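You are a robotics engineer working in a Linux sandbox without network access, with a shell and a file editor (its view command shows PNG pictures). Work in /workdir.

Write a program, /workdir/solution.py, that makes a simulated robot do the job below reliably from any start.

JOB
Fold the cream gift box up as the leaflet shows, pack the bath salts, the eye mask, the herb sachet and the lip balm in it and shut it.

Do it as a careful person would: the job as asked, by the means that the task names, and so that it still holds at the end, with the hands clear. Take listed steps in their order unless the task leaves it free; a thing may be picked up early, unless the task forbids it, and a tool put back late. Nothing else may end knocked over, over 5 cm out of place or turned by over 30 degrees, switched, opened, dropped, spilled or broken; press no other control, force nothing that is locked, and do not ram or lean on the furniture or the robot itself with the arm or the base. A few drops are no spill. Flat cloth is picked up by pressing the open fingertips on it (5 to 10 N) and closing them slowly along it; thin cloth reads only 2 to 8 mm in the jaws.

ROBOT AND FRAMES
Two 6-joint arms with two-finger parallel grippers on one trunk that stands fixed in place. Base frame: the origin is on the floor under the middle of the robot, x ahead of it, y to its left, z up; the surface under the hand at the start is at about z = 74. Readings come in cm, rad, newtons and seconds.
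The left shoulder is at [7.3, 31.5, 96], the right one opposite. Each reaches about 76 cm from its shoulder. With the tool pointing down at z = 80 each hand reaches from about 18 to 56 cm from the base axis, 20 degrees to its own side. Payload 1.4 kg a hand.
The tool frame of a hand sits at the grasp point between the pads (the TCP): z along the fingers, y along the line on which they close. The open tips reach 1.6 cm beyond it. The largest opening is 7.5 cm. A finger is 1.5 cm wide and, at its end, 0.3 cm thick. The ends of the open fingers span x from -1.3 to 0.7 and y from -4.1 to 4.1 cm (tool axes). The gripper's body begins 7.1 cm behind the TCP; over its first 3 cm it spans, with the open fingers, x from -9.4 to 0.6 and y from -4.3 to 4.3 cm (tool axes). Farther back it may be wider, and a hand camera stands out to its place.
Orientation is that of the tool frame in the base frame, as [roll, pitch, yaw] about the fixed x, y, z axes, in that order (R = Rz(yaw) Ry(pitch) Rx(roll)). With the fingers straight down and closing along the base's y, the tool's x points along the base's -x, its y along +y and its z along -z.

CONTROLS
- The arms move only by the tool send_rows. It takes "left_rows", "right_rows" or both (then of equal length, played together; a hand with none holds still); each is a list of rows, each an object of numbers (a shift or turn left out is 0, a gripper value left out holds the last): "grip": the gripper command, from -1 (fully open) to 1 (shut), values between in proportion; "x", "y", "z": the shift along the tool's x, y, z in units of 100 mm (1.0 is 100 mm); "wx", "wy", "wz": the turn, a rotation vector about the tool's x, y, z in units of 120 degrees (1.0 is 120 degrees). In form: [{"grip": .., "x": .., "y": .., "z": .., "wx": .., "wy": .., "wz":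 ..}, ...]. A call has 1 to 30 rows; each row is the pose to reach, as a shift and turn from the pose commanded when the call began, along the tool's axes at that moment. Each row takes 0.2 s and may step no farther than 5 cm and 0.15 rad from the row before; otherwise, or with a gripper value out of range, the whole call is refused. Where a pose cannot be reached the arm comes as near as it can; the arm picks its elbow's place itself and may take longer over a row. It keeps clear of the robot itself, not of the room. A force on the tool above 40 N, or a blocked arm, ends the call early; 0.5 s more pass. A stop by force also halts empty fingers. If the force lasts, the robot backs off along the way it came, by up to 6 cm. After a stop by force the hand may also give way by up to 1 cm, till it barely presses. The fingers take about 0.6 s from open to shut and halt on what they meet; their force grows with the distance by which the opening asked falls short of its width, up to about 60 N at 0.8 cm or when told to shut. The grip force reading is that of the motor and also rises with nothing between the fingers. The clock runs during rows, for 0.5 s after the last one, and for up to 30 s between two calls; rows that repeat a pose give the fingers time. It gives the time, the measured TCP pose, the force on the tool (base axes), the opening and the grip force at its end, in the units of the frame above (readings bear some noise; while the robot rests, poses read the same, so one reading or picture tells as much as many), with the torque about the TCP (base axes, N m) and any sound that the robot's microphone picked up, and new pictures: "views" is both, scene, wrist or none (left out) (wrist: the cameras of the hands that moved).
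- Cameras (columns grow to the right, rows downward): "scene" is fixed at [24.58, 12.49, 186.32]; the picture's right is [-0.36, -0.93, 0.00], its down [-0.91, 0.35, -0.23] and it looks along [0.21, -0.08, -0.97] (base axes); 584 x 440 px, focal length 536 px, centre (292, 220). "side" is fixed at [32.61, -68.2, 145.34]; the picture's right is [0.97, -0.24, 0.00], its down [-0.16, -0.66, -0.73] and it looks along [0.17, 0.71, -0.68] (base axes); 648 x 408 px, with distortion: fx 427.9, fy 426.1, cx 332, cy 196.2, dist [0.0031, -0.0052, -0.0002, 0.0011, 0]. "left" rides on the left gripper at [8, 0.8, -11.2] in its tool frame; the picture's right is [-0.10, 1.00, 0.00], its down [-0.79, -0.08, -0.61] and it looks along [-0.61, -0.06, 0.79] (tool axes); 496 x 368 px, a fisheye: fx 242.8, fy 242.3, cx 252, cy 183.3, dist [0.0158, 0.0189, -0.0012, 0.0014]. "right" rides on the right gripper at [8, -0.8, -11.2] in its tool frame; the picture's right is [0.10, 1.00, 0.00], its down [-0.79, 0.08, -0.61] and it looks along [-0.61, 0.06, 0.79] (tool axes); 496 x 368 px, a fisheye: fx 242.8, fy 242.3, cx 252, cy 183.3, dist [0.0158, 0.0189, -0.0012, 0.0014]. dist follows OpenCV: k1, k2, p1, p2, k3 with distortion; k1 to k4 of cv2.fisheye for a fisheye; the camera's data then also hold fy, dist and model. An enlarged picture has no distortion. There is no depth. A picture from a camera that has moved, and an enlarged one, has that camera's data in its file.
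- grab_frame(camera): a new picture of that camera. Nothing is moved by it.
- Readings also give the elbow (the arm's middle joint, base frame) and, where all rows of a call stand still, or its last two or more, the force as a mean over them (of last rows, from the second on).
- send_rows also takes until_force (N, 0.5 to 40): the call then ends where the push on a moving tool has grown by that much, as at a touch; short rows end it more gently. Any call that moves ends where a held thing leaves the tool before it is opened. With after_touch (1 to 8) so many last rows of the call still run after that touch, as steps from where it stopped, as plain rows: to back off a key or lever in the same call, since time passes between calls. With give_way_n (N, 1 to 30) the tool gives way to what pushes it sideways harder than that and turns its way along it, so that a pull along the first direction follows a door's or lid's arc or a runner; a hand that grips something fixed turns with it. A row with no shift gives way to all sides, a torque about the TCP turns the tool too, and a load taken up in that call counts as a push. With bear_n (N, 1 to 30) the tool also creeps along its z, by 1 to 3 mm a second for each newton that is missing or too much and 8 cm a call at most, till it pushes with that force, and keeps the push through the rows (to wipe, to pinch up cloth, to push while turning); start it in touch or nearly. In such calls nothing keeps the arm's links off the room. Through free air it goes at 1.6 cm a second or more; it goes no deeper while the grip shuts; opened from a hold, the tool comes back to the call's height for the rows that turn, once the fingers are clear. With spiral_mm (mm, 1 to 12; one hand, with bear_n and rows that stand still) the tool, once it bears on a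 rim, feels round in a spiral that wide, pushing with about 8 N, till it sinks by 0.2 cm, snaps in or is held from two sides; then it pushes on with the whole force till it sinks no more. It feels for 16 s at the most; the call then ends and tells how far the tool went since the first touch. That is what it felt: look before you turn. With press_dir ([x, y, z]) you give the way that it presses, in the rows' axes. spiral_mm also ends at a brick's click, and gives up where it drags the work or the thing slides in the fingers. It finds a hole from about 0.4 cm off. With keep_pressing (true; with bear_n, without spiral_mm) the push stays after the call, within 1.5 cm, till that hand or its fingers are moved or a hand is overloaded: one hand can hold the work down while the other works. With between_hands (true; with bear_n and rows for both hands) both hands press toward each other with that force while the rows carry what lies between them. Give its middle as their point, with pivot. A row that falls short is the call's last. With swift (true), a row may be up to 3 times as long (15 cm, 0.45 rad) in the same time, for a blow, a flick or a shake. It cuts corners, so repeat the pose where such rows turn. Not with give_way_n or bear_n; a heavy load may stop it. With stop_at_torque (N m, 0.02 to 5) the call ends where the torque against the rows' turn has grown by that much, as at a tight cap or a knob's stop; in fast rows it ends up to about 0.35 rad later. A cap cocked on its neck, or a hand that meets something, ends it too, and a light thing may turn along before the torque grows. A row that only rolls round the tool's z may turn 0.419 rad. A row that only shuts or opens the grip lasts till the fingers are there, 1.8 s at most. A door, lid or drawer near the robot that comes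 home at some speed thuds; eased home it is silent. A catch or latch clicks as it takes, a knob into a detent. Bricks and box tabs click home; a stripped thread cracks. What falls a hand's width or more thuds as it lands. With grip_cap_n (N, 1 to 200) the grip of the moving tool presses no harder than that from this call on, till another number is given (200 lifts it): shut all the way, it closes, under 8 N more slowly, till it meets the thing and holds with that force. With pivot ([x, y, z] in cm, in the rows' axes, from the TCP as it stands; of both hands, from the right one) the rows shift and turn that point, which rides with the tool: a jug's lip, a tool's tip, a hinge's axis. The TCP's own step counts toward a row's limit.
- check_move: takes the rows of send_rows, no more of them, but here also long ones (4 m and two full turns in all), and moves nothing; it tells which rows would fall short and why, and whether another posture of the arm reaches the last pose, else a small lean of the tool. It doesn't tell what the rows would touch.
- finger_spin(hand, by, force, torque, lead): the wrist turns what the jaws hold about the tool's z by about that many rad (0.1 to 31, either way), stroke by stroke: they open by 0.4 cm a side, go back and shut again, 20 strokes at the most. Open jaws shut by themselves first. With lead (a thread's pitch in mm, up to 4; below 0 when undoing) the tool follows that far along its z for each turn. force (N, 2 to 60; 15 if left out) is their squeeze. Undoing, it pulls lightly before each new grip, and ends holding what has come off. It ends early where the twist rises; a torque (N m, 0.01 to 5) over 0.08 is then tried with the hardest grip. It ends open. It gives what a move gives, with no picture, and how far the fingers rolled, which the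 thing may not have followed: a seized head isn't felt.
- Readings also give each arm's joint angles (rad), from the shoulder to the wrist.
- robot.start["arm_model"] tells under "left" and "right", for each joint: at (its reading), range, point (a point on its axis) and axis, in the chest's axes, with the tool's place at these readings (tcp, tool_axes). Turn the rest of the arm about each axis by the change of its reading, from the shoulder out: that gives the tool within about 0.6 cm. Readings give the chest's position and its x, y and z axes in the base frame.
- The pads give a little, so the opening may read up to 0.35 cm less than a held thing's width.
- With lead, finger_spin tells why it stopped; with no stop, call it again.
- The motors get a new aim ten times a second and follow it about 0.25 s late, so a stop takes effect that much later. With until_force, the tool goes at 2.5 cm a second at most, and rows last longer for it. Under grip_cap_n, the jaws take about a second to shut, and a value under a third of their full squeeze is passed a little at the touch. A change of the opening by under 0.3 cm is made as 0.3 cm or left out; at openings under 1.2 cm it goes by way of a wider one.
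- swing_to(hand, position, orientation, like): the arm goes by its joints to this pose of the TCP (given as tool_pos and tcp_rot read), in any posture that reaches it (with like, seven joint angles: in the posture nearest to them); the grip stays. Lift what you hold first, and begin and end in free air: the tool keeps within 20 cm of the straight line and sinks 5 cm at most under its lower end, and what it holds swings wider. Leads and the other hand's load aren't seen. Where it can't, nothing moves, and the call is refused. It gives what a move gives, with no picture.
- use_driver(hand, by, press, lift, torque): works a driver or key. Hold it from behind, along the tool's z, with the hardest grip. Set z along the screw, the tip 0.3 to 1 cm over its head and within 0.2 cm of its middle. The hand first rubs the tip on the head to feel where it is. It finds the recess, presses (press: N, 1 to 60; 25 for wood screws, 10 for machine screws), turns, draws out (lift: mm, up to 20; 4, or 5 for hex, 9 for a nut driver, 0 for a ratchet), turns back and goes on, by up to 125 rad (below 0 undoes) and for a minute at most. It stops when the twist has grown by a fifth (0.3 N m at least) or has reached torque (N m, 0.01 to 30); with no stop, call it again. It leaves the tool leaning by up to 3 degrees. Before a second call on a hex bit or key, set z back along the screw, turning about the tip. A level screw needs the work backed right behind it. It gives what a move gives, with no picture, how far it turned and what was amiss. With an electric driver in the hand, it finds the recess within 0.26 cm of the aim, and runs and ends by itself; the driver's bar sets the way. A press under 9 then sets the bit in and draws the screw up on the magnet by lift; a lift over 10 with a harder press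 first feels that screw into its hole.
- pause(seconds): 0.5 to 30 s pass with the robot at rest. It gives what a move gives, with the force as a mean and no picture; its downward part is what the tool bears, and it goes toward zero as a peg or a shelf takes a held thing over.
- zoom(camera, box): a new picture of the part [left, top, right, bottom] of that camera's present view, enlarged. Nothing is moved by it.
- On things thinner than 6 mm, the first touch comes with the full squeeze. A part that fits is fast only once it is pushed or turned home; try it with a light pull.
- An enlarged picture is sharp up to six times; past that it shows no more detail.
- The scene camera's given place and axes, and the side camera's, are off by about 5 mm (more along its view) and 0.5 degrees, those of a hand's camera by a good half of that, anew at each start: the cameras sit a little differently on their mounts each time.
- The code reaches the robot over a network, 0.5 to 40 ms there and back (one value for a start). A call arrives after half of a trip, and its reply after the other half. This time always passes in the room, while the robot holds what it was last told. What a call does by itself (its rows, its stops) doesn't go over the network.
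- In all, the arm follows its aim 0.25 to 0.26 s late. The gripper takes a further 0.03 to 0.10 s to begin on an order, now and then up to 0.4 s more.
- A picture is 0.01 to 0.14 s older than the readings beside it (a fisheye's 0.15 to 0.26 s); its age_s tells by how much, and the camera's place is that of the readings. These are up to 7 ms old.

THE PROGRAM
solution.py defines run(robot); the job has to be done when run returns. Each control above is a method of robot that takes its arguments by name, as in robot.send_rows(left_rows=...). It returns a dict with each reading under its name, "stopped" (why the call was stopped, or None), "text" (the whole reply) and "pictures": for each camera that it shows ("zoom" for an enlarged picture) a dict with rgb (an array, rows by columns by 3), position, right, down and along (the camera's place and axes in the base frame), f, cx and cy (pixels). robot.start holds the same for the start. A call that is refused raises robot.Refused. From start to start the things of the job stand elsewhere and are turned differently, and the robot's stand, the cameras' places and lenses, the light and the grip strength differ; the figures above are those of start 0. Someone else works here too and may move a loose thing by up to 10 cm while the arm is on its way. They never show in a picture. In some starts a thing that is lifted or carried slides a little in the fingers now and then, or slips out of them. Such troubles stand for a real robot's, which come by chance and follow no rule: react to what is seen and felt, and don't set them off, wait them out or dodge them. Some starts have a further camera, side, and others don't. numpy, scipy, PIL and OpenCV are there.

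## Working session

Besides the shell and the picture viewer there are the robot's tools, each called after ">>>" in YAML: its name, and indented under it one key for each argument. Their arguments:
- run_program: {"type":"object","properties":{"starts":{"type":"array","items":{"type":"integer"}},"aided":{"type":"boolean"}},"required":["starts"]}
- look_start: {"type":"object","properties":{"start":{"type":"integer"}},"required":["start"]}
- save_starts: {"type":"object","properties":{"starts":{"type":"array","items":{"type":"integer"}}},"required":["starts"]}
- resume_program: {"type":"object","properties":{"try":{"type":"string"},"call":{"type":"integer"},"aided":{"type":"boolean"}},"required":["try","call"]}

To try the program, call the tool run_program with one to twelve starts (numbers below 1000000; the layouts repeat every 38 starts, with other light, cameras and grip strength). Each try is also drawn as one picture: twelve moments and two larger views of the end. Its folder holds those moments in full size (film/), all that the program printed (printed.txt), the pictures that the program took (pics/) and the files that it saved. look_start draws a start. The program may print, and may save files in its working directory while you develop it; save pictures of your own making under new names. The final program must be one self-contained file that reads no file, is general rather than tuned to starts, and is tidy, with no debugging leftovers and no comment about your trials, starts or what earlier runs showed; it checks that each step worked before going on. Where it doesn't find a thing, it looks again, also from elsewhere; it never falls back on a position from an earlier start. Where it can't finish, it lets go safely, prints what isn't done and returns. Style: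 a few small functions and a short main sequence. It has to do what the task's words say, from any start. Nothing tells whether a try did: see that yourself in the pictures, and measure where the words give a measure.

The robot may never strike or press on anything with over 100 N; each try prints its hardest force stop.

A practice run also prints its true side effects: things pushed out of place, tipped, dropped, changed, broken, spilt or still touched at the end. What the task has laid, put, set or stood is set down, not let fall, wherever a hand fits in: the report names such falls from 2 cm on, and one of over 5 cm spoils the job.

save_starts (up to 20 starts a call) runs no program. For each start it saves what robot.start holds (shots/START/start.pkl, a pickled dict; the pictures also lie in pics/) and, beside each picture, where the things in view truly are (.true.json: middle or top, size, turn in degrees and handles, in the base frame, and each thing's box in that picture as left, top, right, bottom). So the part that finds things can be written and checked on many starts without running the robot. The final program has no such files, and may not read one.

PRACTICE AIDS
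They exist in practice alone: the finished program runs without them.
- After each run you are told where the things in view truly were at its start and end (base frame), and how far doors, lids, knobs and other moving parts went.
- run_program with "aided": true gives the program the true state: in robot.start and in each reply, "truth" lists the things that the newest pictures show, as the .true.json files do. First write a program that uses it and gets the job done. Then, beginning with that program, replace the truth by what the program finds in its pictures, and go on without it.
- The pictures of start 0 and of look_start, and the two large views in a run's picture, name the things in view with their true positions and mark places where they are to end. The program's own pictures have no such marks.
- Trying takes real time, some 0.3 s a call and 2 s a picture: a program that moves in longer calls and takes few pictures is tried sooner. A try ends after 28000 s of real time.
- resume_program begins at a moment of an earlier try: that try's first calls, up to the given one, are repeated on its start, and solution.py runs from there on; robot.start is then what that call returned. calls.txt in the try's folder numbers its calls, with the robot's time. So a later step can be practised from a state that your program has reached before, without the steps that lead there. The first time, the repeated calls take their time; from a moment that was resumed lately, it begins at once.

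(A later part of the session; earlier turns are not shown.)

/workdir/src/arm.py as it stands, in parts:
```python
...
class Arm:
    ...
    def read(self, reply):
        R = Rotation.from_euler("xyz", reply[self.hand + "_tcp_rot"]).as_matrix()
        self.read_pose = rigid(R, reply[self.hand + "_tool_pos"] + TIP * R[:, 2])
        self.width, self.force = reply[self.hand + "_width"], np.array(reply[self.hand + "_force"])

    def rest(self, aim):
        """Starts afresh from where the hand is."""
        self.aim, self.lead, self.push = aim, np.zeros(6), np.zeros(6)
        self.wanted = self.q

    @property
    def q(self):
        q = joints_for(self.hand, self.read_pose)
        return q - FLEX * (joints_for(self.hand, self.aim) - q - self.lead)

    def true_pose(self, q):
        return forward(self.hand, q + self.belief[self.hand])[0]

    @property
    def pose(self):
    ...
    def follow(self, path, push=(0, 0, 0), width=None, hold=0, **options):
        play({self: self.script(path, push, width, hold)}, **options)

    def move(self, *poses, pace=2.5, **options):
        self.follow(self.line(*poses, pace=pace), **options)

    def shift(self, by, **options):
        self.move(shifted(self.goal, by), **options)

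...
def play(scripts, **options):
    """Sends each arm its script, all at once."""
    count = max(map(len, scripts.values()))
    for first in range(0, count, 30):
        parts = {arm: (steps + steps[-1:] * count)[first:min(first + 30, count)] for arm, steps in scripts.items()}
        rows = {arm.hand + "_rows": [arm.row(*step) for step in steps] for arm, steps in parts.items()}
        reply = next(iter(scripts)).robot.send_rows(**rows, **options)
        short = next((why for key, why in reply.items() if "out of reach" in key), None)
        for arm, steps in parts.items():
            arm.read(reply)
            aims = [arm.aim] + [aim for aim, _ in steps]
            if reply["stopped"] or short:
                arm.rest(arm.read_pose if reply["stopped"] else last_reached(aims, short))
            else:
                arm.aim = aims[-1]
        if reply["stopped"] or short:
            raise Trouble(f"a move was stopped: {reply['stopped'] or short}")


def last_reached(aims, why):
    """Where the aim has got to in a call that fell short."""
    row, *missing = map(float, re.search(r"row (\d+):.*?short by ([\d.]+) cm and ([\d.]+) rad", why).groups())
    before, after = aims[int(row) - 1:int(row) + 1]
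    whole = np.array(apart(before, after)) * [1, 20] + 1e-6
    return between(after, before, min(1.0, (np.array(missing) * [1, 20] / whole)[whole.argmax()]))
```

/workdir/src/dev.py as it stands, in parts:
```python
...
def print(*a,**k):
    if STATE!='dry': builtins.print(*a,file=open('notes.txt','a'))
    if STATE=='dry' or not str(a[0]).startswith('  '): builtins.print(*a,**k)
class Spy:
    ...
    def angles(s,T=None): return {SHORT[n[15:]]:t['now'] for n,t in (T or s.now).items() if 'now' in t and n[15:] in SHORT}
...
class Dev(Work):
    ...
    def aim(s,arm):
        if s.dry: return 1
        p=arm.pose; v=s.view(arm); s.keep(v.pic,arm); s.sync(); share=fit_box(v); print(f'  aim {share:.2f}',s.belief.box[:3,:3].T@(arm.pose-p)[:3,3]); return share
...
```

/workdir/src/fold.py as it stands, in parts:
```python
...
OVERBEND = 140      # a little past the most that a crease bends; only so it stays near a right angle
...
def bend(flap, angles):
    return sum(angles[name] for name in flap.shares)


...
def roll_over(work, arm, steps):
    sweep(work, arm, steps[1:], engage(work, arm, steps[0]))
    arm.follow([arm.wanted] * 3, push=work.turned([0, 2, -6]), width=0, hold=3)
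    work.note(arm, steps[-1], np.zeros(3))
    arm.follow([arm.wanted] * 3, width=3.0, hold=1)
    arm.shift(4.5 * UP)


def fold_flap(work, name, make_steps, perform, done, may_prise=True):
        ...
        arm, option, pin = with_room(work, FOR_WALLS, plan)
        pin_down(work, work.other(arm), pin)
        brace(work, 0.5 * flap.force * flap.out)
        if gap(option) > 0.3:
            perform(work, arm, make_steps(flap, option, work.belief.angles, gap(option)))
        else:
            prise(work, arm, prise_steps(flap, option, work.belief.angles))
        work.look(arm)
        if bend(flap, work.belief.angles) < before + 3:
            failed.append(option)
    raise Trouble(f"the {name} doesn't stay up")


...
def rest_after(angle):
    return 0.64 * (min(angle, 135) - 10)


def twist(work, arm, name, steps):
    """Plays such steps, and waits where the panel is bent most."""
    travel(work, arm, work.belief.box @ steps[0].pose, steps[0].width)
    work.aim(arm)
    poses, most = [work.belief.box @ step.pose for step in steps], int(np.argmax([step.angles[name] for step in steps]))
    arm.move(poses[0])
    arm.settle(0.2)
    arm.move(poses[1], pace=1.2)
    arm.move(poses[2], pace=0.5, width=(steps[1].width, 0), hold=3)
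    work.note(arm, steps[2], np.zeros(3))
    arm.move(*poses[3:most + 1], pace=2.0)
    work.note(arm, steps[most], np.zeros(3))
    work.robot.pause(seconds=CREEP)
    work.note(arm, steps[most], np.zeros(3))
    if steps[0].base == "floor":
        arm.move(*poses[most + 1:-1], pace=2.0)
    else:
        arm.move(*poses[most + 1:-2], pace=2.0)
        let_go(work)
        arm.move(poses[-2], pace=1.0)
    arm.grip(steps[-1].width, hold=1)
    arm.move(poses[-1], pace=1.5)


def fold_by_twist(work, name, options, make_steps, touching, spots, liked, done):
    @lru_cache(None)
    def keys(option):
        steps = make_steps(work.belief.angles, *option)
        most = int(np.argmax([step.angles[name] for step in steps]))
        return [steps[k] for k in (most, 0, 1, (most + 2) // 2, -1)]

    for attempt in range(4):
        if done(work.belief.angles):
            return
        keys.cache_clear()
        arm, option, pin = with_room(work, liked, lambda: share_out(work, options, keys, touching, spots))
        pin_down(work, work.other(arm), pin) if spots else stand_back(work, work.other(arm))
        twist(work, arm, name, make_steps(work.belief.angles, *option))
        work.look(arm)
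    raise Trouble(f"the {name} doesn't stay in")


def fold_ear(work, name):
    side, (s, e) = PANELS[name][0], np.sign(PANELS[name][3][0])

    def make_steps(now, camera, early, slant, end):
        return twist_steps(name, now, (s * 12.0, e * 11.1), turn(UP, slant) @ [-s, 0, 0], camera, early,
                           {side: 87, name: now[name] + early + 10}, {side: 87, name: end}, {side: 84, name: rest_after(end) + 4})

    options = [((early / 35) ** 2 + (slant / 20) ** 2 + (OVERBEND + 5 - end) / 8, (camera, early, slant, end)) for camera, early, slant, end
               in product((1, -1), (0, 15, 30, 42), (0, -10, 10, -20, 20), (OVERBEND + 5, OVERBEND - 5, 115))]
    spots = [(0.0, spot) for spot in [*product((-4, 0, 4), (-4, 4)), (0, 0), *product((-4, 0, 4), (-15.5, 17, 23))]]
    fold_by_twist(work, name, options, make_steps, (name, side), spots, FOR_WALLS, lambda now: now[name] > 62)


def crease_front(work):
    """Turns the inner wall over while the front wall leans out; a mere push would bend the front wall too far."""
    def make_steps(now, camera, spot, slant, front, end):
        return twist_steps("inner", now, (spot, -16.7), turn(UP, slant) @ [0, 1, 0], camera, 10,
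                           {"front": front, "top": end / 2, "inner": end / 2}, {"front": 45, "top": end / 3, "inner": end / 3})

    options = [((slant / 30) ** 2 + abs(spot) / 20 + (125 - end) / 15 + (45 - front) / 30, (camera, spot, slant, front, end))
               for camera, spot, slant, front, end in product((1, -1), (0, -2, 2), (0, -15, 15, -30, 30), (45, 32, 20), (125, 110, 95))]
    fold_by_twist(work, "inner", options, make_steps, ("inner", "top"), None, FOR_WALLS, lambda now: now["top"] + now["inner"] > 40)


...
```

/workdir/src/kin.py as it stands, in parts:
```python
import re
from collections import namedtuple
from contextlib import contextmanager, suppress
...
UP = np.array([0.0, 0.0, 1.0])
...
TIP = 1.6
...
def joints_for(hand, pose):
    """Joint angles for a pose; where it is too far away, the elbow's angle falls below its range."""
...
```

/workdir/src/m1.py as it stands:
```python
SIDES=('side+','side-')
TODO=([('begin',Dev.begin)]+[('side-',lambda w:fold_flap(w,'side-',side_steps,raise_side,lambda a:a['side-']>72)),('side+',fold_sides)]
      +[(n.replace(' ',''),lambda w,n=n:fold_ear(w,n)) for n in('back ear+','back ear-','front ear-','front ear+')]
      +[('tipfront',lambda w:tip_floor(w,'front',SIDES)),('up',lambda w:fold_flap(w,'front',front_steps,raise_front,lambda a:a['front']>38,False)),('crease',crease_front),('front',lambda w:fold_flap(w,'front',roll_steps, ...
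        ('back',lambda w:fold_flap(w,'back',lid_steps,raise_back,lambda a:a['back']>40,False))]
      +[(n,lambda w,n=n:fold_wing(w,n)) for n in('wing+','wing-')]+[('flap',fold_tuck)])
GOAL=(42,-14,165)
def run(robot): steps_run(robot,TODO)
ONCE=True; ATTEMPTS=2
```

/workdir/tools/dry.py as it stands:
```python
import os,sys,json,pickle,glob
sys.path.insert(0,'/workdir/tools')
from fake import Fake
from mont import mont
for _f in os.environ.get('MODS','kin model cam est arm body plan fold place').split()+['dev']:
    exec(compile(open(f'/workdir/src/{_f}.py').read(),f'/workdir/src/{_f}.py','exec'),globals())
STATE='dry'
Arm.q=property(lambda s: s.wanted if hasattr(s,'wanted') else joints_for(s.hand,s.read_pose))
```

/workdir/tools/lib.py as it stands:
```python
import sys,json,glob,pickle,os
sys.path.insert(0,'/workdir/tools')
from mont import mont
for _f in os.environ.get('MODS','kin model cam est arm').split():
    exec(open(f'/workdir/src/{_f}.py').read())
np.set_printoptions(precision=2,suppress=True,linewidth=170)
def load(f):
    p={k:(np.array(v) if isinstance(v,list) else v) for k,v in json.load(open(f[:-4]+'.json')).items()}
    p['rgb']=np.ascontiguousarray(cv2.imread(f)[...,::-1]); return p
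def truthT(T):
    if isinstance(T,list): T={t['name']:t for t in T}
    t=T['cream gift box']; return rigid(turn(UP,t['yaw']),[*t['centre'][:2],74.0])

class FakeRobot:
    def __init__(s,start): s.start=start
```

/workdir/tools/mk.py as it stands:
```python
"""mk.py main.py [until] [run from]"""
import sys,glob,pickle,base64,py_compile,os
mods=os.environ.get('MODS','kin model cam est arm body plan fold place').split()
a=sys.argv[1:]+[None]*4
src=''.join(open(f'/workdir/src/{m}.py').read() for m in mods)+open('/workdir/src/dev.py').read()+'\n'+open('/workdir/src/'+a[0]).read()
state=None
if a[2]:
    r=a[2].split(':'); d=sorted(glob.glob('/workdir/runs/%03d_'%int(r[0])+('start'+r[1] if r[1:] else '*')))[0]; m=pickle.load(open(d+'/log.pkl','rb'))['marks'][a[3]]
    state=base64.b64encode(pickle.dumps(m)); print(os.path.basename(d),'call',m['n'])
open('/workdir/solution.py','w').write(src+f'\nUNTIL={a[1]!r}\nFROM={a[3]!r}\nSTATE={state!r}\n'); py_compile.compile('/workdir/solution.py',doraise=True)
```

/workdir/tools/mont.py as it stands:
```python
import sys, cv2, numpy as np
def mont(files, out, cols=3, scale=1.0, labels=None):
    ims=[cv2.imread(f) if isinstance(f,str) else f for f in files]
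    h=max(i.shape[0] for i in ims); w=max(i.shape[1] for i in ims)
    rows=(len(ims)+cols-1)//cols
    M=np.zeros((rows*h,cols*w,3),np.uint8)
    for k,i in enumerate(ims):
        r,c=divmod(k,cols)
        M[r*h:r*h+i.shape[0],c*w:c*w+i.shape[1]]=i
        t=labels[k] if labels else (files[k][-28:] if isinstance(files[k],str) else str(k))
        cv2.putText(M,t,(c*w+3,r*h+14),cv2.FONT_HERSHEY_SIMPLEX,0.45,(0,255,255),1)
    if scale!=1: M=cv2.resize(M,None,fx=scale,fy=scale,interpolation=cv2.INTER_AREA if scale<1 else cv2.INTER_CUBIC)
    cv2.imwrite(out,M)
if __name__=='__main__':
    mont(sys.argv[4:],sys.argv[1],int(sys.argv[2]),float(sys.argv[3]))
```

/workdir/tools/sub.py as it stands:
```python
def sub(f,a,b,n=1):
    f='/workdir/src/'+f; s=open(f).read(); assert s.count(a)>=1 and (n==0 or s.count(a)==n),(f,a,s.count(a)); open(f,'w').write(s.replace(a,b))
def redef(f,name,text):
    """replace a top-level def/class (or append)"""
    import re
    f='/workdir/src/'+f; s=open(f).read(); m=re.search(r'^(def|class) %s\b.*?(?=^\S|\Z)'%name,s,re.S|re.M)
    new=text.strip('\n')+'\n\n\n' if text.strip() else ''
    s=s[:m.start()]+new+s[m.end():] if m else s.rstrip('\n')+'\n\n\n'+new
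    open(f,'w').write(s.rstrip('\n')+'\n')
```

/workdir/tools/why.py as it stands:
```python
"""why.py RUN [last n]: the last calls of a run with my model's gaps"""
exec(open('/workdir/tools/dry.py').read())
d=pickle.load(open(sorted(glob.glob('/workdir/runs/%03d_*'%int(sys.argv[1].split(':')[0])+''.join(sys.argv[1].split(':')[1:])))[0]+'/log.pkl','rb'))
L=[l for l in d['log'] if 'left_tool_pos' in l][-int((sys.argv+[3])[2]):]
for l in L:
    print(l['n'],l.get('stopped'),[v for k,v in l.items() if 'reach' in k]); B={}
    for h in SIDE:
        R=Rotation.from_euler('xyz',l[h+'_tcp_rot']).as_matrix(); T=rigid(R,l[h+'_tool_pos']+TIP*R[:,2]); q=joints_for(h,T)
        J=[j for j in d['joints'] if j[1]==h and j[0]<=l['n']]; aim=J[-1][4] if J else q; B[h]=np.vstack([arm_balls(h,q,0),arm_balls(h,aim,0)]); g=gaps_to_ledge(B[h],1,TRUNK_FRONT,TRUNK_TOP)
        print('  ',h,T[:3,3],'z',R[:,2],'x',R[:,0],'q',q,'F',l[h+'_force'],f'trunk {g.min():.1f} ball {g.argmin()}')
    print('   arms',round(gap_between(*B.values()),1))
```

>>> resume_program:
  try: "054_start37"
  call: 294
  aided: true

```text
start 37: the program ran to its end; ended at 609 s after 63 calls; force stops 0; side effects: gift box is still touched; gift box inner is still touched; picture: runs/055_start37/film.png
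truly, at the start (base frame, cm): cream gift box middle [34.3, -6.1, 74.1], turned 176.0 degrees; bath salts middle [38.8, 39.3, 76.2], turned -179.0 degrees; cream gift box inside top [34.3, -6.3, 74.3], turned 176.0 degrees; eye mask middle [38.2, 31.7, 76.1], turned 176.0 degrees; herb sachet middle [37.7, 16.5, 76.1], turned 175.0 degrees; lip balm middle [38.3, 24.1, 76.2], turned -178.0 degrees; gift board middle [38.4, 27.9, 74.6], turned 178.0 degrees; cream gift box right side middle [23.3, -5.3, 74.1], turned to 0.0 degrees (shut 90.0, open 0.0); cream gift box right front ear middle [24.0, 5.1, 74.1], turned to -0.0 degrees (shut 90.0, open 0.0); cream gift box front wall middle [35.1, 4.2, 74.1], turned to -0.0 degrees (shut 90.0, open 0.0); cream gift box right back ear middle [22.5, -15.6, 74.1], turned to 0.0 degrees (shut 90.0, open 0.0); cream gift box wall top middle [35.3, 7.0, 74.1], turned to -0.0 degrees (shut 90.0, open 0.0); cream gift box back wall middle [33.6, -16.5, 74.1], turned to -0.0 degrees (shut 90.0, open 0.0); cream gift box inner wall middle [35.5, 9.7, 74.1], turned to 0.0 degrees (shut 90.0, open 0.0); cream gift box left side middle [45.4, -6.9, 74.1], turned to 0.0 degrees (shut 90.0, open 0.0); cream gift box left front ear middle [46.2, 3.6, 74.1], turned to -0.0 degrees (shut 90.0, open 0.0)
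truly, at the end (base frame, cm): cream gift box middle [36.2, -14.2, 74.1], turned -161.0 degrees; bath salts middle [38.8, 39.3, 76.2], turned -179.0 degrees; cream gift box inside top [36.3, -14.3, 74.3], turned -161.0 degrees; eye mask middle [38.2, 31.7, 76.1], turned 176.0 degrees; herb sachet middle [37.7, 16.5, 76.1], turned 175.0 degrees; lip balm middle [38.3, 24.1, 76.2], turned -178.0 degrees; cream gift box inner wall middle [33.2, -5.7, 81.7], turned to 39.9 degrees (shut 90.0, open 0.0); cream gift box wall top middle [33.0, -5.0, 79.1], turned to -0.5 degrees (shut 90.0, open 0.0); cream gift box front wall middle [33.3, -5.9, 76.5], turned to 70.1 degrees (shut 90.0, open 0.0); cream gift box right front ear middle [27.6, -8.8, 77.2], turned to 83.9 degrees (shut 90.0, open 0.0); cream gift box right back ear middle [32.6, -23.8, 77.1], turned to 83.2 degrees (shut 90.0, open 0.0); cream gift box left front ear middle [39.7, -4.6, 77.2], turned to 83.6 degrees (shut 90.0, open 0.0); cream gift box back wall middle [39.6, -24.0, 74.1], turned to 0.0 degrees (shut 90.0, open 0.0); cream gift box right side middle [27.5, -17.2, 76.6], turned to 77.1 degrees (shut 90.0, open 0.0); cream gift box left back ear middle [45.1, -19.5, 77.2], turned to 81.2 degrees (shut 90.0, open 0.0); cream gift box left side middle [44.9, -11.1, 76.5], turned to 76.3 degrees (shut 90.0, open 0.0)
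truly, parts that move: cream gift box right side turns from 90 (shut) to 0 (open) degrees: 0 at the start, 0 to 82.2 on the way, 77.1 at the end; cream gift box right front ear turns from 90 (shut) to 0 (open) degrees: -0 at the start, -0 to 117.7 on the way, 83.9 at the end; cream gift box front wall turns from 90 (shut) to 0 (open) degrees: -0 at the start, -0 to 94.6 on the way, 70.1 at the end; cream gift box right back ear turns from 90 (shut) to 0 (open) degrees: 0 at the start, 0 to 83.3 on the way, 83.2 at the end; cream gift box wall top turns from 90 (shut) to 0 (open) degrees: -0 at the start, -1.6 to 14.7 on the way, -0.5 at the end; cream gift box back wall turns from 90 (shut) to 0 (open) degrees: -0 at the start, -0.1 to -0 on the way, 0 at the end; cream gift box inner wall turns from 90 (shut) to 0 (open) degrees: 0 at the start, 0 to 86.7 on the way, 39.9 at the end; cream gift box left side turns from 90 (shut) to 0 (open) degrees: 0 at the start, 0 to 79.8 on the way, 76.3 at the end
TROUBLE the front doesn't stay up
== trouble call 357 t=609 real 72 box [36.2, -14.2, 74.1] -161.0 0 s+=77 fE+=84 f=70 bE+=83 inner=40 s-=76 fE-=84 wing+=1 bE-=81
```

```bash
cd /workdir && cat runs/055_start37/notes.txt
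```

```text
  plan 1.2 at [ 36.2  -14.1  199.01] left (0, -1, -12) pin [0.  2.5] [0.23 0.3  0.93] [ 0.8 -0.6 -0. ] 5.1s
  aim 0.52 [ 0.17 -0.09  0.02]
   303 46>46 2>2 49>49 | s 70 74 e 69 77 w 5.4 [ -0.   -15.49   6.68] lack [0.   0.09 0.02] F [-0.4  1.  -0. ]
   304 51>52 3>2 53>54 | s 70 74 e 73 77 w 5.4 [ -0.03 -13.66   6.87] lack [0.03 0.31 0.09] F [-0. -0.  0.]
   305 56>56 4>3 57>58 | s 70 74 e 75 77 w 5.4 [ -0.03 -12.81   6.94] lack [0.03 0.5  0.13] F [-0.  -0.   0.4]
   306 61>62 5>4 61>63 | s 70 74 e 78 80 w 5.4 [ -0.02 -11.98   6.79] lack [0.02 0.7  0.25] F [-0.  -0.   0.9]
   307 67>68 7>5 66>68 | s 70 74 e 81 82 w 5.4 [ -0.02 -10.98   6.66] lack [0.02 0.71 0.21] F [-0.  -0.   1.5]
   308 72>76 8>6 70>73 | s 70 74 e 84 85 w 5.4 [-0.04 -9.84  6.4 ] lack [0.04 0.56 0.19] F [-0. -0.  2.]
   309 75>84 9>6 76>72 | s 71 74 e 96 90 w 5.4 [-0.07 -8.87  6.21] lack [ 0.07  0.11 -0.06] F [-0. -0.  3.]
   310 77>92 11>6 82>71 | s 72 75 e 107 101 w 5.4 [-0.1  -8.02  5.92] lack [ 0.1  -0.25 -0.25] F [ 0.  -0.1  4.2]
   311 80>94 12>7 88>70 | s 73 76 e 111 105 w 5.4 [-0.07 -7.71  5.82] lack [ 0.07 -0.11 -0.64] F [ 0.1 -0.5  5.9]
   312 83>94 15>9 90>70 | s 74 76 e 112 106 w 4.18 [-0.05 -7.11  5.96] lack [ 0.05 -0.29 -1.15] F [ 0.3 -1.5  7.5]
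   313 83>94 15>9 90>70 | s 74 76 e 113 106 w 4.18 [-0.05 -7.07  5.94] lack [ 0.05 -0.33 -1.13] F [ 0.6 -2.6  9.5]
   314 85>94 19>11 93>70 | s 75 76 e 114 107 w 3.77 [-0.01 -6.84  6.  ] lack [ 0.01 -0.17 -1.57] F [ 0.8 -3.5 10.9]
   315 85>94 19>12 93>70 | s 75 76 e 114 108 w 3.77 [ 0.   -6.83  5.97] lack [-0.   -0.18 -1.54] F [ 1.  -4.1 12. ]
   316 88>94 22>12 95>70 | s 76 77 e 115 109 w 3.33 [-0.   -6.61  6.03] lack [ 0.   -0.05 -1.97] F [ 1.1 -4.5 12.9]
   317 88>94 22>13 95>70 | s 76 77 e 115 109 w 3.33 [-0.01 -6.6   5.99] lack [ 0.01 -0.05 -1.93] F [ 1.2 -4.8 13.5]
   318 88>95 32>14 96>71 | s 77 78 e 116 110 w 3.33 [ 0.01 -6.57  6.01] lack [-0.01 -0.15 -2.48] F [ 1.2 -5.1 13.7]
   319 88>94 32>14 96>71 | s 77 78 e 116 110 w 3.33 [ 0.01 -6.55  5.98] lack [-0.01 -0.16 -2.44] F [ 1.3 -5.2 14.1]
   320 89>94 41>14 97>72 | s 78 78 e 116 111 w 2.77 [ 0.01 -6.31  6.01] lack [-0.01 -0.52 -2.94] F [ 1.3 -5.3 13.8]
   321 89>94 41>15 97>73 | s 78 78 e 117 111 w 2.77 [ 0.01 -6.32  5.97] lack [-0.01 -0.51 -2.9 ] F [ 1.3 -5.3 14.1]
   322 89>94 51>13 98>75 | s 79 79 e 116 111 w 2.59 [ 0.02 -6.25  6.03] lack [-0.02 -0.74 -3.37] F [ 1.3 -5.3 13.7]
   323 89>94 51>12 98>77 | s 79 79 e 116 111 w 2.59 [ 0.01 -6.25  6.01] lack [-0.01 -0.74 -3.36] F [ 1.3 -5.3 13.9]
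   324 89>94 61>11 98>79 | s 79 79 e 116 111 w 2.29 [ 0.01 -6.39  6.08] lack [-0.01 -0.8  -3.76] F [ 1.4 -5.2 13.5]
   325 89>94 61>10 98>80 | s 79 79 e 116 111 w 2.29 [-0.01 -6.4   6.07] lack [ 0.01 -0.8  -3.75] F [ 1.4 -5.1 13.6]
   326 90>94 70>13 99>78 | s 80 80 e 116 112 w 1.55 [-0.   -6.69  6.19] lack [ 0.   -0.74 -4.13] F [ 1.4 -5.1 13.2]
   327 90>94 70>13 99>78 | s 80 80 e 116 112 w 1.55 [ 0.01 -6.69  6.19] lack [-0.01 -0.74 -4.13] F [ 1.4 -5.  13.2]
   328 90>94 80>14 100>77 | s 80 80 e 118 116 w 0.85 [-0.04 -6.87  6.3 ] lack [ 0.04 -0.82 -4.41] F [ 1.4 -4.9 12.8]
   329 90>94 80>14 100>77 | s 80 80 e 118 116 w 0.85 [-0.03 -6.85  6.31] lack [ 0.03 -0.84 -4.42] F [ 1.4 -4.7 12.9]
   330 90>94 80>15 100>76 | s 80 80 e 117 115 w 0.0 [-0.09 -6.78  6.34] lack [ 0.09 -0.91 -4.45] F [0. 0. 0.]
  plan -0.2 at [ 36.2  -14.2  199.01] left (0, -1, -12) pin stay 0.1s
  aim 0.61 [0.11 0.14 0.12]
   341 77>53 8>1 83>49 | s 80 80 e 80 80 w 6.81 [ -0.15 -10.49   5.3 ] lack [0.15 0.17 0.18] F [-0.2  1.2 -0.2]
   342 80>53 12>1 88>49 | s 80 80 e 80 80 w 4.48 [ 0.45 -9.72  3.26] lack [-0.45  1.9   1.92] F [ 0. -0.  5.]
   343 83>53 15>1 90>49 | s 80 80 e 80 80 w 4.18 [ 0.56 -9.26  2.85] lack [-0.56  1.86  1.96] F [ 0. -0.  5.]
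   344 85>53 19>1 93>49 | s 80 80 e 80 80 w 3.81 [ 0.55 -8.97  2.51] lack [-0.55  1.96  1.92] F [ 0. -0.  5.]
   345 88>55 22>1 95>49 | s 79 79 e 80 80 w 3.4 [ 0.57 -9.02  2.01] lack [-0.57  2.37  2.04] F [ 0. -0.  5.]
   346 88>56 32>1 96>49 | s 79 79 e 81 80 w 3.4 [ 0.55 -9.02  2.02] lack [-0.55  2.31  1.52] F [ 0.  -0.   4.7]
   347 89>58 41>1 97>50 | s 79 78 e 81 81 w 2.81 [ 0.55 -9.35  2.01] lack [-0.55  2.52  1.06] F [ 0.  -0.   4.2]
   348 89>59 51>1 98>52 | s 79 78 e 81 81 w 2.44 [ 0.58 -9.56  2.  ] lack [-0.58  2.57  0.65] F [ 0.  -0.   3.6]
   349 89>63 61>1 98>49 | s 78 78 e 82 82 w 2.0 [ 0.6  -9.52  2.18] lack [-0.6   2.32  0.14] F [ 0.  -0.   3.1]
   350 90>72 70>-0 99>38 | s 78 77 e 84 84 w 1.41 [ 0.57 -9.1   2.62] lack [-0.57  1.68 -0.56] F [ 0.  -0.   2.5]
   351 90>81 80>-2 100>24 | s 77 77 e 87 87 w 0.85 [ 0.56 -8.52  2.96] lack [-0.56  0.83 -1.07] F [ 0.2 -0.6  3.4]
   352 90>81 80>-2 100>24 | s 77 77 e 87 87 w 0.85 [ 0.58 -8.52  2.98] lack [-0.58  0.83 -1.09] F [ 0.5 -1.5  5.7]
   353 90>81 80>-2 100>24 | s 77 77 e 87 87 w 0.85 [ 0.56 -8.51  3.  ] lack [-0.56  0.82 -1.11] F [0. 0. 0.]
TROUBLE the front doesn't stay up
== trouble call 357 t=609 real 72 box [36.2, -14.2, 74.1] -161.0 0 s+=77 fE+=84 f=70 bE+=83 inner=40 s-=76 fE-=84 wing+=1 bE-=81
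```

```bash
cd /workdir && cp src/m1.py /tmp/m1.bak && echo "CREEP=28" >> src/m1.py && python3 tools/mk.py m1.py crease 54 up; cp /tmp/m1.bak src/m1.py
```

```text
054_start37 call 279
```

>>> resume_program:
  try: "054_start37"
  call: 279
  aided: true

```text
start 37: the program ran to its end; ended at 562 s after 15 calls; force stops 0; side effects: none; picture: runs/056_start37/film.png
truly, at the start (base frame, cm): cream gift box middle [34.3, -6.1, 74.1], turned 176.0 degrees; bath salts middle [38.8, 39.3, 76.2], turned -179.0 degrees; cream gift box inside top [34.3, -6.3, 74.3], turned 176.0 degrees; eye mask middle [38.2, 31.7, 76.1], turned 176.0 degrees; herb sachet middle [37.7, 16.5, 76.1], turned 175.0 degrees; lip balm middle [38.3, 24.1, 76.2], turned -178.0 degrees; gift board middle [38.4, 27.9, 74.6], turned 178.0 degrees; cream gift box right side middle [23.3, -5.3, 74.1], turned to 0.0 degrees (shut 90.0, open 0.0); cream gift box right front ear middle [24.0, 5.1, 74.1], turned to -0.0 degrees (shut 90.0, open 0.0); cream gift box front wall middle [35.1, 4.2, 74.1], turned to -0.0 degrees (shut 90.0, open 0.0); cream gift box right back ear middle [22.5, -15.6, 74.1], turned to 0.0 degrees (shut 90.0, open 0.0); cream gift box wall top middle [35.3, 7.0, 74.1], turned to -0.0 degrees (shut 90.0, open 0.0); cream gift box back wall middle [33.6, -16.5, 74.1], turned to -0.0 degrees (shut 90.0, open 0.0); cream gift box inner wall middle [35.5, 9.7, 74.1], turned to 0.0 degrees (shut 90.0, open 0.0); cream gift box left side middle [45.4, -6.9, 74.1], turned to 0.0 degrees (shut 90.0, open 0.0); cream gift box left front ear middle [46.2, 3.6, 74.1], turned to -0.0 degrees (shut 90.0, open 0.0)
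truly, at the end (base frame, cm): cream gift box middle [36.1, -13.7, 74.2], turned -160.0 degrees; bath salts middle [38.8, 39.3, 76.2], turned -179.0 degrees; cream gift box inside top [36.2, -13.9, 74.3], turned -160.0 degrees; eye mask middle [38.2, 31.7, 76.1], turned 176.0 degrees; herb sachet middle [37.7, 16.5, 76.1], turned 175.0 degrees; lip balm middle [38.3, 24.1, 76.2], turned -178.0 degrees; cream gift box inner wall middle [32.2, -3.0, 80.5], turned to 52.3 degrees (shut 90.0, open 0.0); cream gift box wall top middle [32.1, -2.9, 77.9], turned to 1.5 degrees (shut 90.0, open 0.0); cream gift box front wall middle [32.8, -4.7, 75.9], turned to 45.7 degrees (shut 90.0, open 0.0); cream gift box left front ear middle [39.4, -3.7, 77.3], turned to 76.9 degrees (shut 90.0, open 0.0); cream gift box right front ear middle [26.7, -8.0, 77.4], turned to 69.8 degrees (shut 90.0, open 0.0); cream gift box left side middle [44.8, -10.5, 76.5], turned to 74.6 degrees (shut 90.0, open 0.0); cream gift box right side middle [27.2, -17.0, 76.5], turned to 71.2 degrees (shut 90.0, open 0.0); cream gift box right back ear middle [32.4, -23.5, 77.3], turned to 83.2 degrees (shut 90.0, open 0.0); cream gift box left back ear middle [45.1, -18.9, 77.2], turned to 81.2 degrees (shut 90.0, open 0.0); cream gift box back wall middle [39.7, -23.5, 74.1], turned to -0.0 degrees (shut 90.0, open 0.0)
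truly, parts that move: cream gift box right side turns from 90 (shut) to 0 (open) degrees: 0 at the start, 0 to 82.2 on the way, 71.2 at the end; cream gift box right front ear turns from 90 (shut) to 0 (open) degrees: -0 at the start, -0 to 87.4 on the way, 69.8 at the end; cream gift box front wall turns from 90 (shut) to 0 (open) degrees: -0 at the start, -0 to 84.2 on the way, 45.7 at the end; cream gift box right back ear turns from 90 (shut) to 0 (open) degrees: 0 at the start, 0 to 83.3 on the way, 83.2 at the end; cream gift box wall top turns from 90 (shut) to 0 (open) degrees: -0 at the start, -0 to 11.5 on the way, 1.5 at the end; cream gift box back wall turns from 90 (shut) to 0 (open) degrees: -0 at the start, -0.1 to -0 on the way, -0 at the end; cream gift box inner wall turns from 90 (shut) to 0 (open) degrees: 0 at the start, 0 to 89.6 on the way, 52.3 at the end; cream gift box left side turns from 90 (shut) to 0 (open) degrees: 0 at the start, 0 to 79.5 on the way, 74.6 at the end
== crease call 294 t=562 real 62 box [36.1, -13.7, 74.2] -160.0 0 s+=71 fE+=70 f=46 bE+=83 top=2 inner=52 s-=75 fE-=77 wing+=1 bE-=81
```

```bash
cd /workdir && cat runs/056_start37/notes.txt
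```

```text
  plan 1.5 at [ 36.3  -13.4  201.01] right (-1, -2, 15, 32, 125) pin stay 0.7s
  aim 0.83 [ 0.07 -0.31 -0.08]
   287 45>44 1>6 11>7 | s 71 75 e 68 77 w 0.22 [ -1.71 -12.72   5.82] lack [ 0.24 -0.03 -0.24] F [0. 0. 0.]
   288 32>58 62>12 62>88 | s 71 74 e 86 80 w 0.22 [ -2.05 -10.56   5.66] lack [ 0.58  0.13 -1.55] F [0. 0. 0.]
   289 32>58 62>10 62>90 | s 71 75 e 86 80 w 0.22 [ -2.05 -10.56   5.66] lack [ 0.58  0.13 -1.55] F [0. 0. 0.]
== crease call 294 t=562 real 62 box [36.1, -13.7, 74.2] -160.0 0 s+=71 fE+=70 f=46 bE+=83 top=2 inner=52 s-=75 fE-=77 wing+=1 bE-=81
```

```bash
cd /workdir && cat > /tmp/e.py <<'EOF'
import sys; sys.path.insert(0,'/workdir/tools')
from sub import *
sub('fold.py','''(OVERBEND + 5 - end) / 8, (camera, early, slant, end)) for camera, early, slant, end
               in product((1, -1), (0, 15, 30, 42), (0, -10, 10, -20, 20), (OVERBEND + 5, OVERBEND - 5, 115))]''',
'''(155 - end) / 10, (camera, early, slant, end)) for camera, early, slant, end
               in product((1, -1), (0, 15, 30, 42), (0, -10, 10, -20, 20), (155, 145, 115))
               if rest_after(end) > work.belief.angles[name] + 5]''')
sub('fold.py',"now[name] > 62","now[name] > 79")
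sub('fold.py',"return 0.64 * (min(angle, 135) - 10)","return 0.64 * (angle - 12)")
sub('fold.py',"def twist(work, arm, name, steps):","def twist(work, arm, name, steps, down=0.0):")
sub('fold.py',"arm.move(*poses[3:most + 1], pace=2.0)","arm.move(*poses[3:most + 1], pace=2.0, push=-down * UP)")
sub('fold.py',"twist(work, arm, name, make_steps(work.belief.angles, *option))","twist(work, arm, name, make_steps(work.belief.angles, *option), 0.0 if spots else 5.0)")
sub('fold.py','''{"front": front, "top": end / 2, "inner": end / 2}, {"front": 45, "top": end / 3, "inner": end / 3})''','''{"front": front, "top": 10, "inner": end}, {"front": 42, "top": 2, "inner": rest_after(end)})''')
sub('fold.py','''(125 - end) / 15 + (45 - front) / 30''','''(125 - end) / 12 + (35 - front) / 30''')
sub('fold.py','''(45, 32, 20), (125, 110, 95))]''','''(35, 22, 12), (125, 112, 100))]''')
sub('fold.py','''now["top"] + now["inner"] > 40''','''now["top"] + now["inner"] > 54''')
sub('m1.py',"+[('tipfront'","+[('again',lambda w:[fold_ear(w,n) for n in('front ear+','front ear-')]),('tipfront'")
sub('fold.py','''        if bend(flap, work.belief.angles) < before + 3:''','''        if bend(flap, work.belief.angles) < before + 3:''')
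sub('fold.py','''    arm.follow([arm.wanted] * 3, width=3.0, hold=1)
    arm.shift(4.5 * UP)''','''    arm.follow([arm.wanted] * 3, width=3.0, hold=1)
    arm.shift(9 * UP, width=(3.0, 6.8))''')
EOF
python3 /tmp/e.py; python3 tools/mk.py m1.py front 49 frontear+
```

```text
049_start37 call 232
```

>>> resume_program:
  try: "049_start37"
  call: 232
  aided: true

```text
start 37: the program ran to its end; ended at 577 s after 84 calls; force stops 0; side effects: none; picture: runs/057_start37/film.png
truly, at the start (base frame, cm): cream gift box middle [34.3, -6.1, 74.1], turned 176.0 degrees; bath salts middle [38.8, 39.3, 76.2], turned -179.0 degrees; cream gift box inside top [34.3, -6.3, 74.3], turned 176.0 degrees; eye mask middle [38.2, 31.7, 76.1], turned 176.0 degrees; herb sachet middle [37.7, 16.5, 76.1], turned 175.0 degrees; lip balm middle [38.3, 24.1, 76.2], turned -178.0 degrees; gift board middle [38.4, 27.9, 74.6], turned 178.0 degrees; cream gift box right side middle [23.3, -5.3, 74.1], turned to 0.0 degrees (shut 90.0, open 0.0); cream gift box right front ear middle [24.0, 5.1, 74.1], turned to -0.0 degrees (shut 90.0, open 0.0); cream gift box front wall middle [35.1, 4.2, 74.1], turned to -0.0 degrees (shut 90.0, open 0.0); cream gift box right back ear middle [22.5, -15.6, 74.1], turned to 0.0 degrees (shut 90.0, open 0.0); cream gift box wall top middle [35.3, 7.0, 74.1], turned to -0.0 degrees (shut 90.0, open 0.0); cream gift box back wall middle [33.6, -16.5, 74.1], turned to -0.0 degrees (shut 90.0, open 0.0); cream gift box inner wall middle [35.5, 9.7, 74.1], turned to 0.0 degrees (shut 90.0, open 0.0); cream gift box left side middle [45.4, -6.9, 74.1], turned to 0.0 degrees (shut 90.0, open 0.0); cream gift box left front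 ear middle [46.2, 3.6, 74.1], turned to -0.0 degrees (shut 90.0, open 0.0)
truly, at the end (base frame, cm): cream gift box middle [35.6, -13.1, 74.2], turned -157.0 degrees; bath salts middle [38.8, 39.3, 76.2], turned -179.0 degrees; cream gift box inside top [35.7, -13.3, 74.3], turned -157.0 degrees; eye mask middle [38.2, 31.7, 76.1], turned 176.0 degrees; herb sachet middle [37.7, 16.5, 76.1], turned 175.0 degrees; lip balm middle [38.3, 24.1, 76.2], turned -178.0 degrees; cream gift box inner wall middle [30.3, -0.5, 79.7], turned to 0.9 degrees (shut 90.0, open 0.0); cream gift box wall top middle [31.1, -2.3, 77.7], turned to 0.8 degrees (shut 90.0, open 0.0); cream gift box front wall middle [31.9, -4.1, 75.8], turned to 42.9 degrees (shut 90.0, open 0.0); cream gift box right front ear middle [27.0, -8.3, 77.0], turned to 86.8 degrees (shut 90.0, open 0.0); cream gift box left front ear middle [38.4, -3.5, 77.1], turned to 84.5 degrees (shut 90.0, open 0.0); cream gift box right side middle [27.3, -16.6, 76.6], turned to 81.9 degrees (shut 90.0, open 0.0); cream gift box left side middle [44.0, -9.6, 76.6], turned to 78.8 degrees (shut 90.0, open 0.0); cream gift box right back ear middle [32.9, -22.8, 77.0], turned to 83.3 degrees (shut 90.0, open 0.0); cream gift box left back ear middle [44.7, -18.0, 77.1], turned to 81.3 degrees (shut 90.0, open 0.0); cream gift box back wall middle [39.6, -22.7, 74.2], turned to -0.0 degrees (shut 90.0, open 0.0)
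truly, parts that move: cream gift box right side turns from 90 (shut) to 0 (open) degrees: 0 at the start, 0 to 86.4 on the way, 81.9 at the end; cream gift box right front ear turns from 90 (shut) to 0 (open) degrees: -0 at the start, -0 to 148.9 on the way, 86.8 at the end; cream gift box front wall turns from 90 (shut) to 0 (open) degrees: -0 at the start, -0 to 85.7 on the way, 42.9 at the end; cream gift box right back ear turns from 90 (shut) to 0 (open) degrees: 0 at the start, 0 to 83.4 on the way, 83.3 at the end; cream gift box wall top turns from 90 (shut) to 0 (open) degrees: -0 at the start, -0 to 10.1 on the way, 0.8 at the end; cream gift box back wall turns from 90 (shut) to 0 (open) degrees: -0 at the start, -1.7 to 1.5 on the way, -0 at the end; cream gift box inner wall turns from 90 (shut) to 0 (open) degrees: 0 at the start, 0 to 9 on the way, 0.9 at the end; cream gift box left side turns from 90 (shut) to 0 (open) degrees: 0 at the start, 0 to 83.9 on the way, 78.8 at the end
== again call 262 t=484 real 90 box [36.3, -12.9, 74.2] -156.0 0 s+=82 fE+=87 bE+=83 s-=80 fE-=84 wing+=1 bE-=81
== tipfront call 287 t=523 real 134 box [35.7, -13.2, 74.2] -157.0 0 s+=82 fE+=86 f=14 bE+=83 s-=80 fE-=84 wing+=1 bE-=81
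== up call 312 t=564 real 182 box [35.6, -13.2, 74.1] -157.0 0 s+=82 fE+=87 f=46 bE+=83 top=1 inner=1 s-=79 fE-=84 wing+=1 bE-=81
TROUBLE a move was stopped: row 16 (row 16: joint 4 at its end (1 is at the shoulder); short by 0.7 cm and 0.052 rad)
== trouble call 316 t=577 real 193 box [35.6, -13.1, 74.2] -157.0 0 s+=82 fE+=87 f=43 bE+=83 top=1 inner=1 s-=79 fE-=84 wing+=1 bE-=81
```

```bash
cd /workdir && cat runs/057_start37/notes.txt
```

```text
  plan -0.2 at [ 36.5  -12.6  203.01] left (-1, 0, 0, 155) pin stay 0.1s
  aim 0.48 [ 0.24 -0.09  0.14]
   239 82>82 65>65 [ 6.63 -8.74  2.2 ] lack [-0.06  0.07  0.31] F [0. 0. 0.]
   240 87>86 155>149 [ 7.64 -5.39  2.32] lack [ 0.01  0.2  -0.07] F [0. 0. 0.]
   241 87>86 155>149 [ 7.64 -5.39  2.32] lack [ 0.01  0.2  -0.07] F [0. 0. 0.]
  plan 0.1 at [ 36.5  -12.6  203.01] left (1, 15, -10, 155) pin stay 0.1s
  aim 0.53 [-0.05  0.25 -0.01]
   255 80>79 92>92 [-6.1  -7.44  2.47] lack [-0.08 -0.03  0.08] F [0. 0. 0.]
   256 87>84 155>143 [-7.14 -5.4   2.4 ] lack [-0.4   0.43 -0.27] F [0. 0. 0.]
   257 87>84 155>143 [-7.14 -5.4   2.4 ] lack [-0.4   0.43 -0.27] F [0. 0. 0.]
== again call 262 t=484 real 90 box [36.3, -12.9, 74.2] -156.0 0 s+=82 fE+=87 bE+=83 s-=80 fE-=84 wing+=1 bE-=81
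  plan 2.6 at [ 36.3  -12.9  204.02] right ('side+', 3, 15, -1, 33) pin [-0.   -9.91] [-0.26 -0.45  0.86] [-0.4 -0.7 -0.5] 2.5s
  aim 0.70 [-0.1   0.03  0.06]
   277 0>-0 [8.82 2.89 2.02] lack [ 0.06  0.65 -0.22] F [0. 0. 0.]
   278 33>32 [8.79 0.24 7.75] lack [0.09 0.55 0.01] F [0. 0. 0.]
   279 33>32 [8.79 0.24 7.75] lack [0.09 0.55 0.01] F [0. 0. 0.]
== tipfront call 287 t=523 real 134 box [35.7, -13.2, 74.2] -157.0 0 s+=82 fE+=86 f=14 bE+=83 s-=80 fE-=84 wing+=1 bE-=81
  plan 0.4 at [ 35.7  -13.2  203.01] left (0, -1, 12) pin [-0.  -2.5] [0.19 0.09 0.98] [ 0.4 -0.9  0. ] 0.1s
  aim 0.85 [-0.18 -0.05  0.2 ]
   299 14>14 1>0 1>0 | s 82 80 e 86 84 w 0.0 [  0.19 -19.39   1.09] lack [-0.2   0.35  0.12] F [-0.7  1.2 -0.1]
   300 22>18 2>1 2>1 | s 82 80 e 86 84 w 0.0 [ -0.08 -18.     2.87] lack [ 0.08  0.52 -0.01] F [-0.  -3.5  0.3]
   301 31>24 4>4 4>3 | s 82 80 e 86 84 w 0.0 [ -0.12 -17.41   4.24] lack [0.12 0.76 0.15] F [ 0.1 -2.5  0.8]
   302 39>31 5>7 5>6 | s 82 80 e 86 84 w 0.0 [ -0.13 -16.42   5.78] lack [ 0.13  0.86 -0.03] F [ 0.1 -1.2  1.5]
   303 48>39 6>9 6>8 | s 82 80 e 86 84 w 0.0 [ -0.11 -15.28   6.97] lack [ 0.11  1.03 -0.07] F [ 0.1 -0.5  1.8]
   304 57>52 6>10 6>9 | s 82 80 e 86 84 w 0.0 [ -0.09 -13.23   8.44] lack [ 0.09  0.41 -0.66] F [ 0.  -0.3  2.2]
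   305 66>64 7>9 7>8 | s 82 80 e 86 84 w 0.0 [ -0.02 -11.35   9.  ] lack [ 0.02  0.09 -0.57] F [ 0.  -0.1  2. ]
   306 75>74 8>8 8>6 | s 82 79 e 87 86 w 0.0 [ 0.21 -9.83  9.04] lack [-0.21  0.22 -0.24] F [0.  0.3 1.7]
   307 84>85 8>7 8>6 | s 82 79 e 89 88 w 0.0 [ 0.22 -8.25  9.19] lack [-0.22  0.08 -0.27] F [-0.   0.5  1.9]
== up call 312 t=564 real 182 box [35.6, -13.2, 74.1] -157.0 0 s+=82 fE+=87 f=46 bE+=83 top=1 inner=1 s-=79 fE-=84 wing+=1 bE-=81
  plan 2.1 at [ 35.6  -13.2  203.01] right (-1, 0, 0, 35, 112) pin stay 1.4s
TROUBLE a move was stopped: row 16 (row 16: joint 4 at its end (1 is at the shoulder); short by 0.7 cm and 0.052 rad)
== trouble call 316 t=577 real 193 box [35.6, -13.1, 74.2] -157.0 0 s+=82 fE+=87 f=43 bE+=83 top=1 inner=1 s-=79 fE-=84 wing+=1 bE-=81
```

```bash
cd /workdir && python3 tools/why.py 57 3; tail -5 runs/057_start37/calls.txt | cut -c1-200
```

```text
314 None []
   left [30.52 -1.9  84.55] z [-0.07 -0.3  -0.95] x [-0.92 -0.36  0.18] q [0.69 0.51 1.74 0.75 1.29 1.11] F [-0.3, 1.0, -0.9] trunk 10.8 ball 55
   right [ 33.92 -10.04  76.1 ] z [ 0.13  0.11 -0.99] x [-0.75  0.66 -0.02] q [0.48 0.47 2.14 0.37 1.54 1.21] F [0.0, -0.5, -2.4] trunk 8.3 ball 44
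   arms 4.2
315 None []
   left [25.59 43.3  94.13] z [ 0.    0.04 -1.  ] x [-0.78  0.63  0.02] q [-0.4  -0.09  2.    1.21  1.61 -1.08] F [1.5, -0.5, 2.8] trunk 11.6 ball 55
   right [ 33.9  -10.04  76.08] z [ 0.13  0.11 -0.99] x [-0.75  0.66 -0.02] q [0.48 0.47 2.14 0.37 1.54 1.21] F [0.4, -1.1, -2.7] trunk 8.3 ball 44
   arms 35.7
316 None ['row 16 (row 16: joint 4 at its end (1 is at the shoulder); short by 0.7 cm and 0.052 rad)']
   left [25.59 43.29 94.13] z [ 0.    0.04 -1.  ] x [-0.78  0.63  0.02] q [-0.4  -0.09  2.    1.21  1.61 -1.08] F [0.3, -0.5, 2.6] trunk 11.6 ball 55
   right [28.88  1.08 83.11] z [ 0.2  -0.46 -0.87] x [-0.92 -0.39 -0.  ] q [1.05 1.04 0.91 1.52 1.98 0.72] F [-2.3, -6.3, 0.0] trunk 7.1 ball 44
   arms 15.3
312 564.2 s zoom
313 566.9 s send_rows
314 567.6 s send_rows
315 572.6 s send_rows
316 576.9 s send_rows
```

```bash
cd /workdir && cat > /tmp/a.py <<'EOF'
exec(open('/workdir/tools/lib.py').read())
np.set_printoptions(precision=3)
d=pickle.load(open('runs/057_start37/log.pkl','rb'))
a=d['marks']['trouble']['arms'][1]; print(joints_for('right',a['aim']),joints_for('right',a['read_pose']),d['log'][-1]['right_joint angles'])
print(d['marks']['trouble']['x'][6:12])
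print([(j['at'],j['range']) for j in d['log'][0]['arm_model']['right']['joints']] if 'arm_model' in d['log'][0] else pickle.load(open('shots/37/start.pkl','rb'))['arm_model']['right'])
for j in d['joints'][-40:]:
    if j[1]=='right': print(j[0],j[3],j[4],j[4]-j[3])
EOF
python3 /tmp/a.py
```

```text
[1.069 1.008 0.992 1.468 2.012 0.698] [1.054 1.036 0.914 1.523 1.977 0.719] [1.054, 1.035, 0.0, 0.916, 1.52, 1.977, 0.719]
[-0.034  0.005 -0.005  0.015 -0.028  0.039]Traceback (most recent call last):
  File "/tmp/a.py", line 6, in <module>
    print([(j['at'],j['range']) for j in d['log'][0]['arm_model']['right']['joints']] if 'arm_model' in d['log'][0] else pickle.load(open('shots/37/start.pkl','rb'))['arm_model']['right'])
                                         ~~~~~~~~~~~~~~~~~~~~~~~~~~~~~~~~~^^^^^^^^^^
KeyError: 'joints'
```

```bash
cd /workdir && cat > /tmp/a.py <<'EOF'
exec(open('/workdir/tools/lib.py').read())
np.set_printoptions(precision=3)
for r in('049','057'):
  d=pickle.load(open(f'runs/{r}_start37/log.pkl','rb'))
  print([ (l['n'],v) for l in d['log'] for k,v in l.items() if 'reach' in k or (k=='stopped' and v)])
  for j in d['joints']:
    if j[1]=='right' and np.abs(j[7]).max()<.1 and j[0]%3==0: print(j[0],j[3],j[4]-j[3]-j[6])
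EOF
python3 /tmp/a.py
```

```text
[(191, 'row 3 (row 3: the arm would meet the other arm; short by 0.5 cm and 0.087 rad)')]
72 [ 1.041  0.551  2.043  0.339  1.539 -0.275] [-0.003  0.015 -0.002 -0.02   0.004 -0.003]
90 [ 0.613  0.924  1.15   1.11   1.552 -0.953] [ 0.002  0.011 -0.017  0.008 -0.004  0.002]
93 [ 0.617  0.974  1.226  0.992  1.549 -0.945] [-0.001  0.007 -0.018  0.008 -0.003 -0.002]
96 [ 0.532  0.956  1.258  0.988  1.568 -1.277] [ 0.003  0.009 -0.017  0.007 -0.001  0.003]
105 [0.404 0.885 1.404 0.918 1.59  1.747] [-0.002 -0.001 -0.003 -0.001 -0.006  0.002]
108 [0.45  0.879 1.228 1.094 1.605 1.514] [ 0.     0.009 -0.005 -0.001 -0.006  0.005]
111 [-0.408 -0.087  2.016  1.204  1.61  -1.173] [ 0.002 -0.002 -0.001  0.004 -0.011  0.003]
117 [0.052 0.199 2.753 0.106 1.337 1.13 ] [-0.004 -0.004 -0.006  0.005  0.002 -0.003]
138 [0.107 0.145 2.498 0.502 1.382 1.179] [ 0.006  0.013  0.002 -0.011  0.     0.008]
150 [0.015 0.115 2.446 0.432 1.548 1.123] [-0.006  0.013 -0.012  0.008 -0.006 -0.007]
156 [ 0.306  0.412  2.199  0.408  1.589 -0.07 ] [ 0.002  0.008 -0.011  0.014  0.     0.003]
165 [ 0.366  1.034  0.962  1.343  1.62  -1.715] [ 0.002  0.004 -0.017 -0.004  0.004  0.002]
168 [ 0.366  1.047  1.081  1.199  1.628 -1.713] [ 0.     0.001 -0.004 -0.003 -0.003 -0.001]
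174 [ 0.365  0.89   1.201  1.143  1.621 -0.235] [ 0.     0.007 -0.007  0.003 -0.004  0.001]
189 [0.678 1.106 0.968 1.233 1.552 1.786] [-0.    -0.005 -0.004  0.004  0.003 -0.001]
195 [0.683 0.965 1.097 1.162 1.578 1.686] [ 0.003 -0.036  0.071 -0.063  0.003 -0.025]
[(316, 'row 16 (row 16: joint 4 at its end (1 is at the shoulder); short by 0.7 cm and 0.052 rad)')]
264 [ 0.133  0.709  1.675  0.773  1.405 -1.558] [ 0.     0.008 -0.003 -0.023 -0.008 -0.031]
270 [ 0.41   0.039  2.49   0.491  1.335 -1.624] [-0.032  0.002  0.019 -0.036 -0.007 -0.064]
273 [ 0.411  0.036  2.518  0.465  1.334 -1.614] [-0.029  0.001 -0.004 -0.011 -0.006 -0.063]
276 [ 0.456  0.177  2.55   0.275  1.341 -1.573] [-0.03   0.009  0.005 -0.022 -0.007 -0.059]
285 [ 0.404  0.025  2.494  0.491  1.333 -1.621] [-0.022  0.012  0.021 -0.037 -0.004 -0.056]
```

```bash
cd /workdir && cat > /tmp/e.py <<'EOF'
import sys; sys.path.insert(0,'/workdir/tools')
from sub import *
redef('arm.py','last_reached','')
sub('kin.py',"import re\n","")
sub('arm.py','''            aims = [arm.aim] + [aim for aim, _ in steps]
            if reply["stopped"] or short:
                arm.rest(arm.read_pose if reply["stopped"] else last_reached(aims, short))
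            else:
                arm.aim = aims[-1]
''','''            arm.aim = steps[-1][0]
            if reply["stopped"] or short:
                arm.relax()
''')
sub('arm.py','''    @property
    def q(self):''','''    def relax(self):
        """After a call that ended early the robot's aim isn't known; this sets it to where the hand is."""
        self.rest(self.read_pose)
        q, R = self.wanted, self.aim[:3, :3]
        with suppress(self.robot.Refused):
            self.read(self.robot.swing_to(hand=self.hand, position=(self.aim[:3, 3] - TIP * R[:, 2]).tolist(),
                                          orientation=Rotation.from_matrix(R).as_euler("xyz").tolist()))

    @property
    def q(self):''')
sub('arm.py',"        q, R = self.wanted, self.aim[:3, :3]\n","        R = self.aim[:3, :3]\n")
sub('m1.py',"('crease',crease_front)","('relax',lambda w:(w.arms[1].relax(),print(w.robot.last['text'][:600]))),('crease',crease_front)")
EOF
python3 /tmp/e.py; python3 tools/mk.py m1.py front 57 up
```

```text
057_start37 call 312
```

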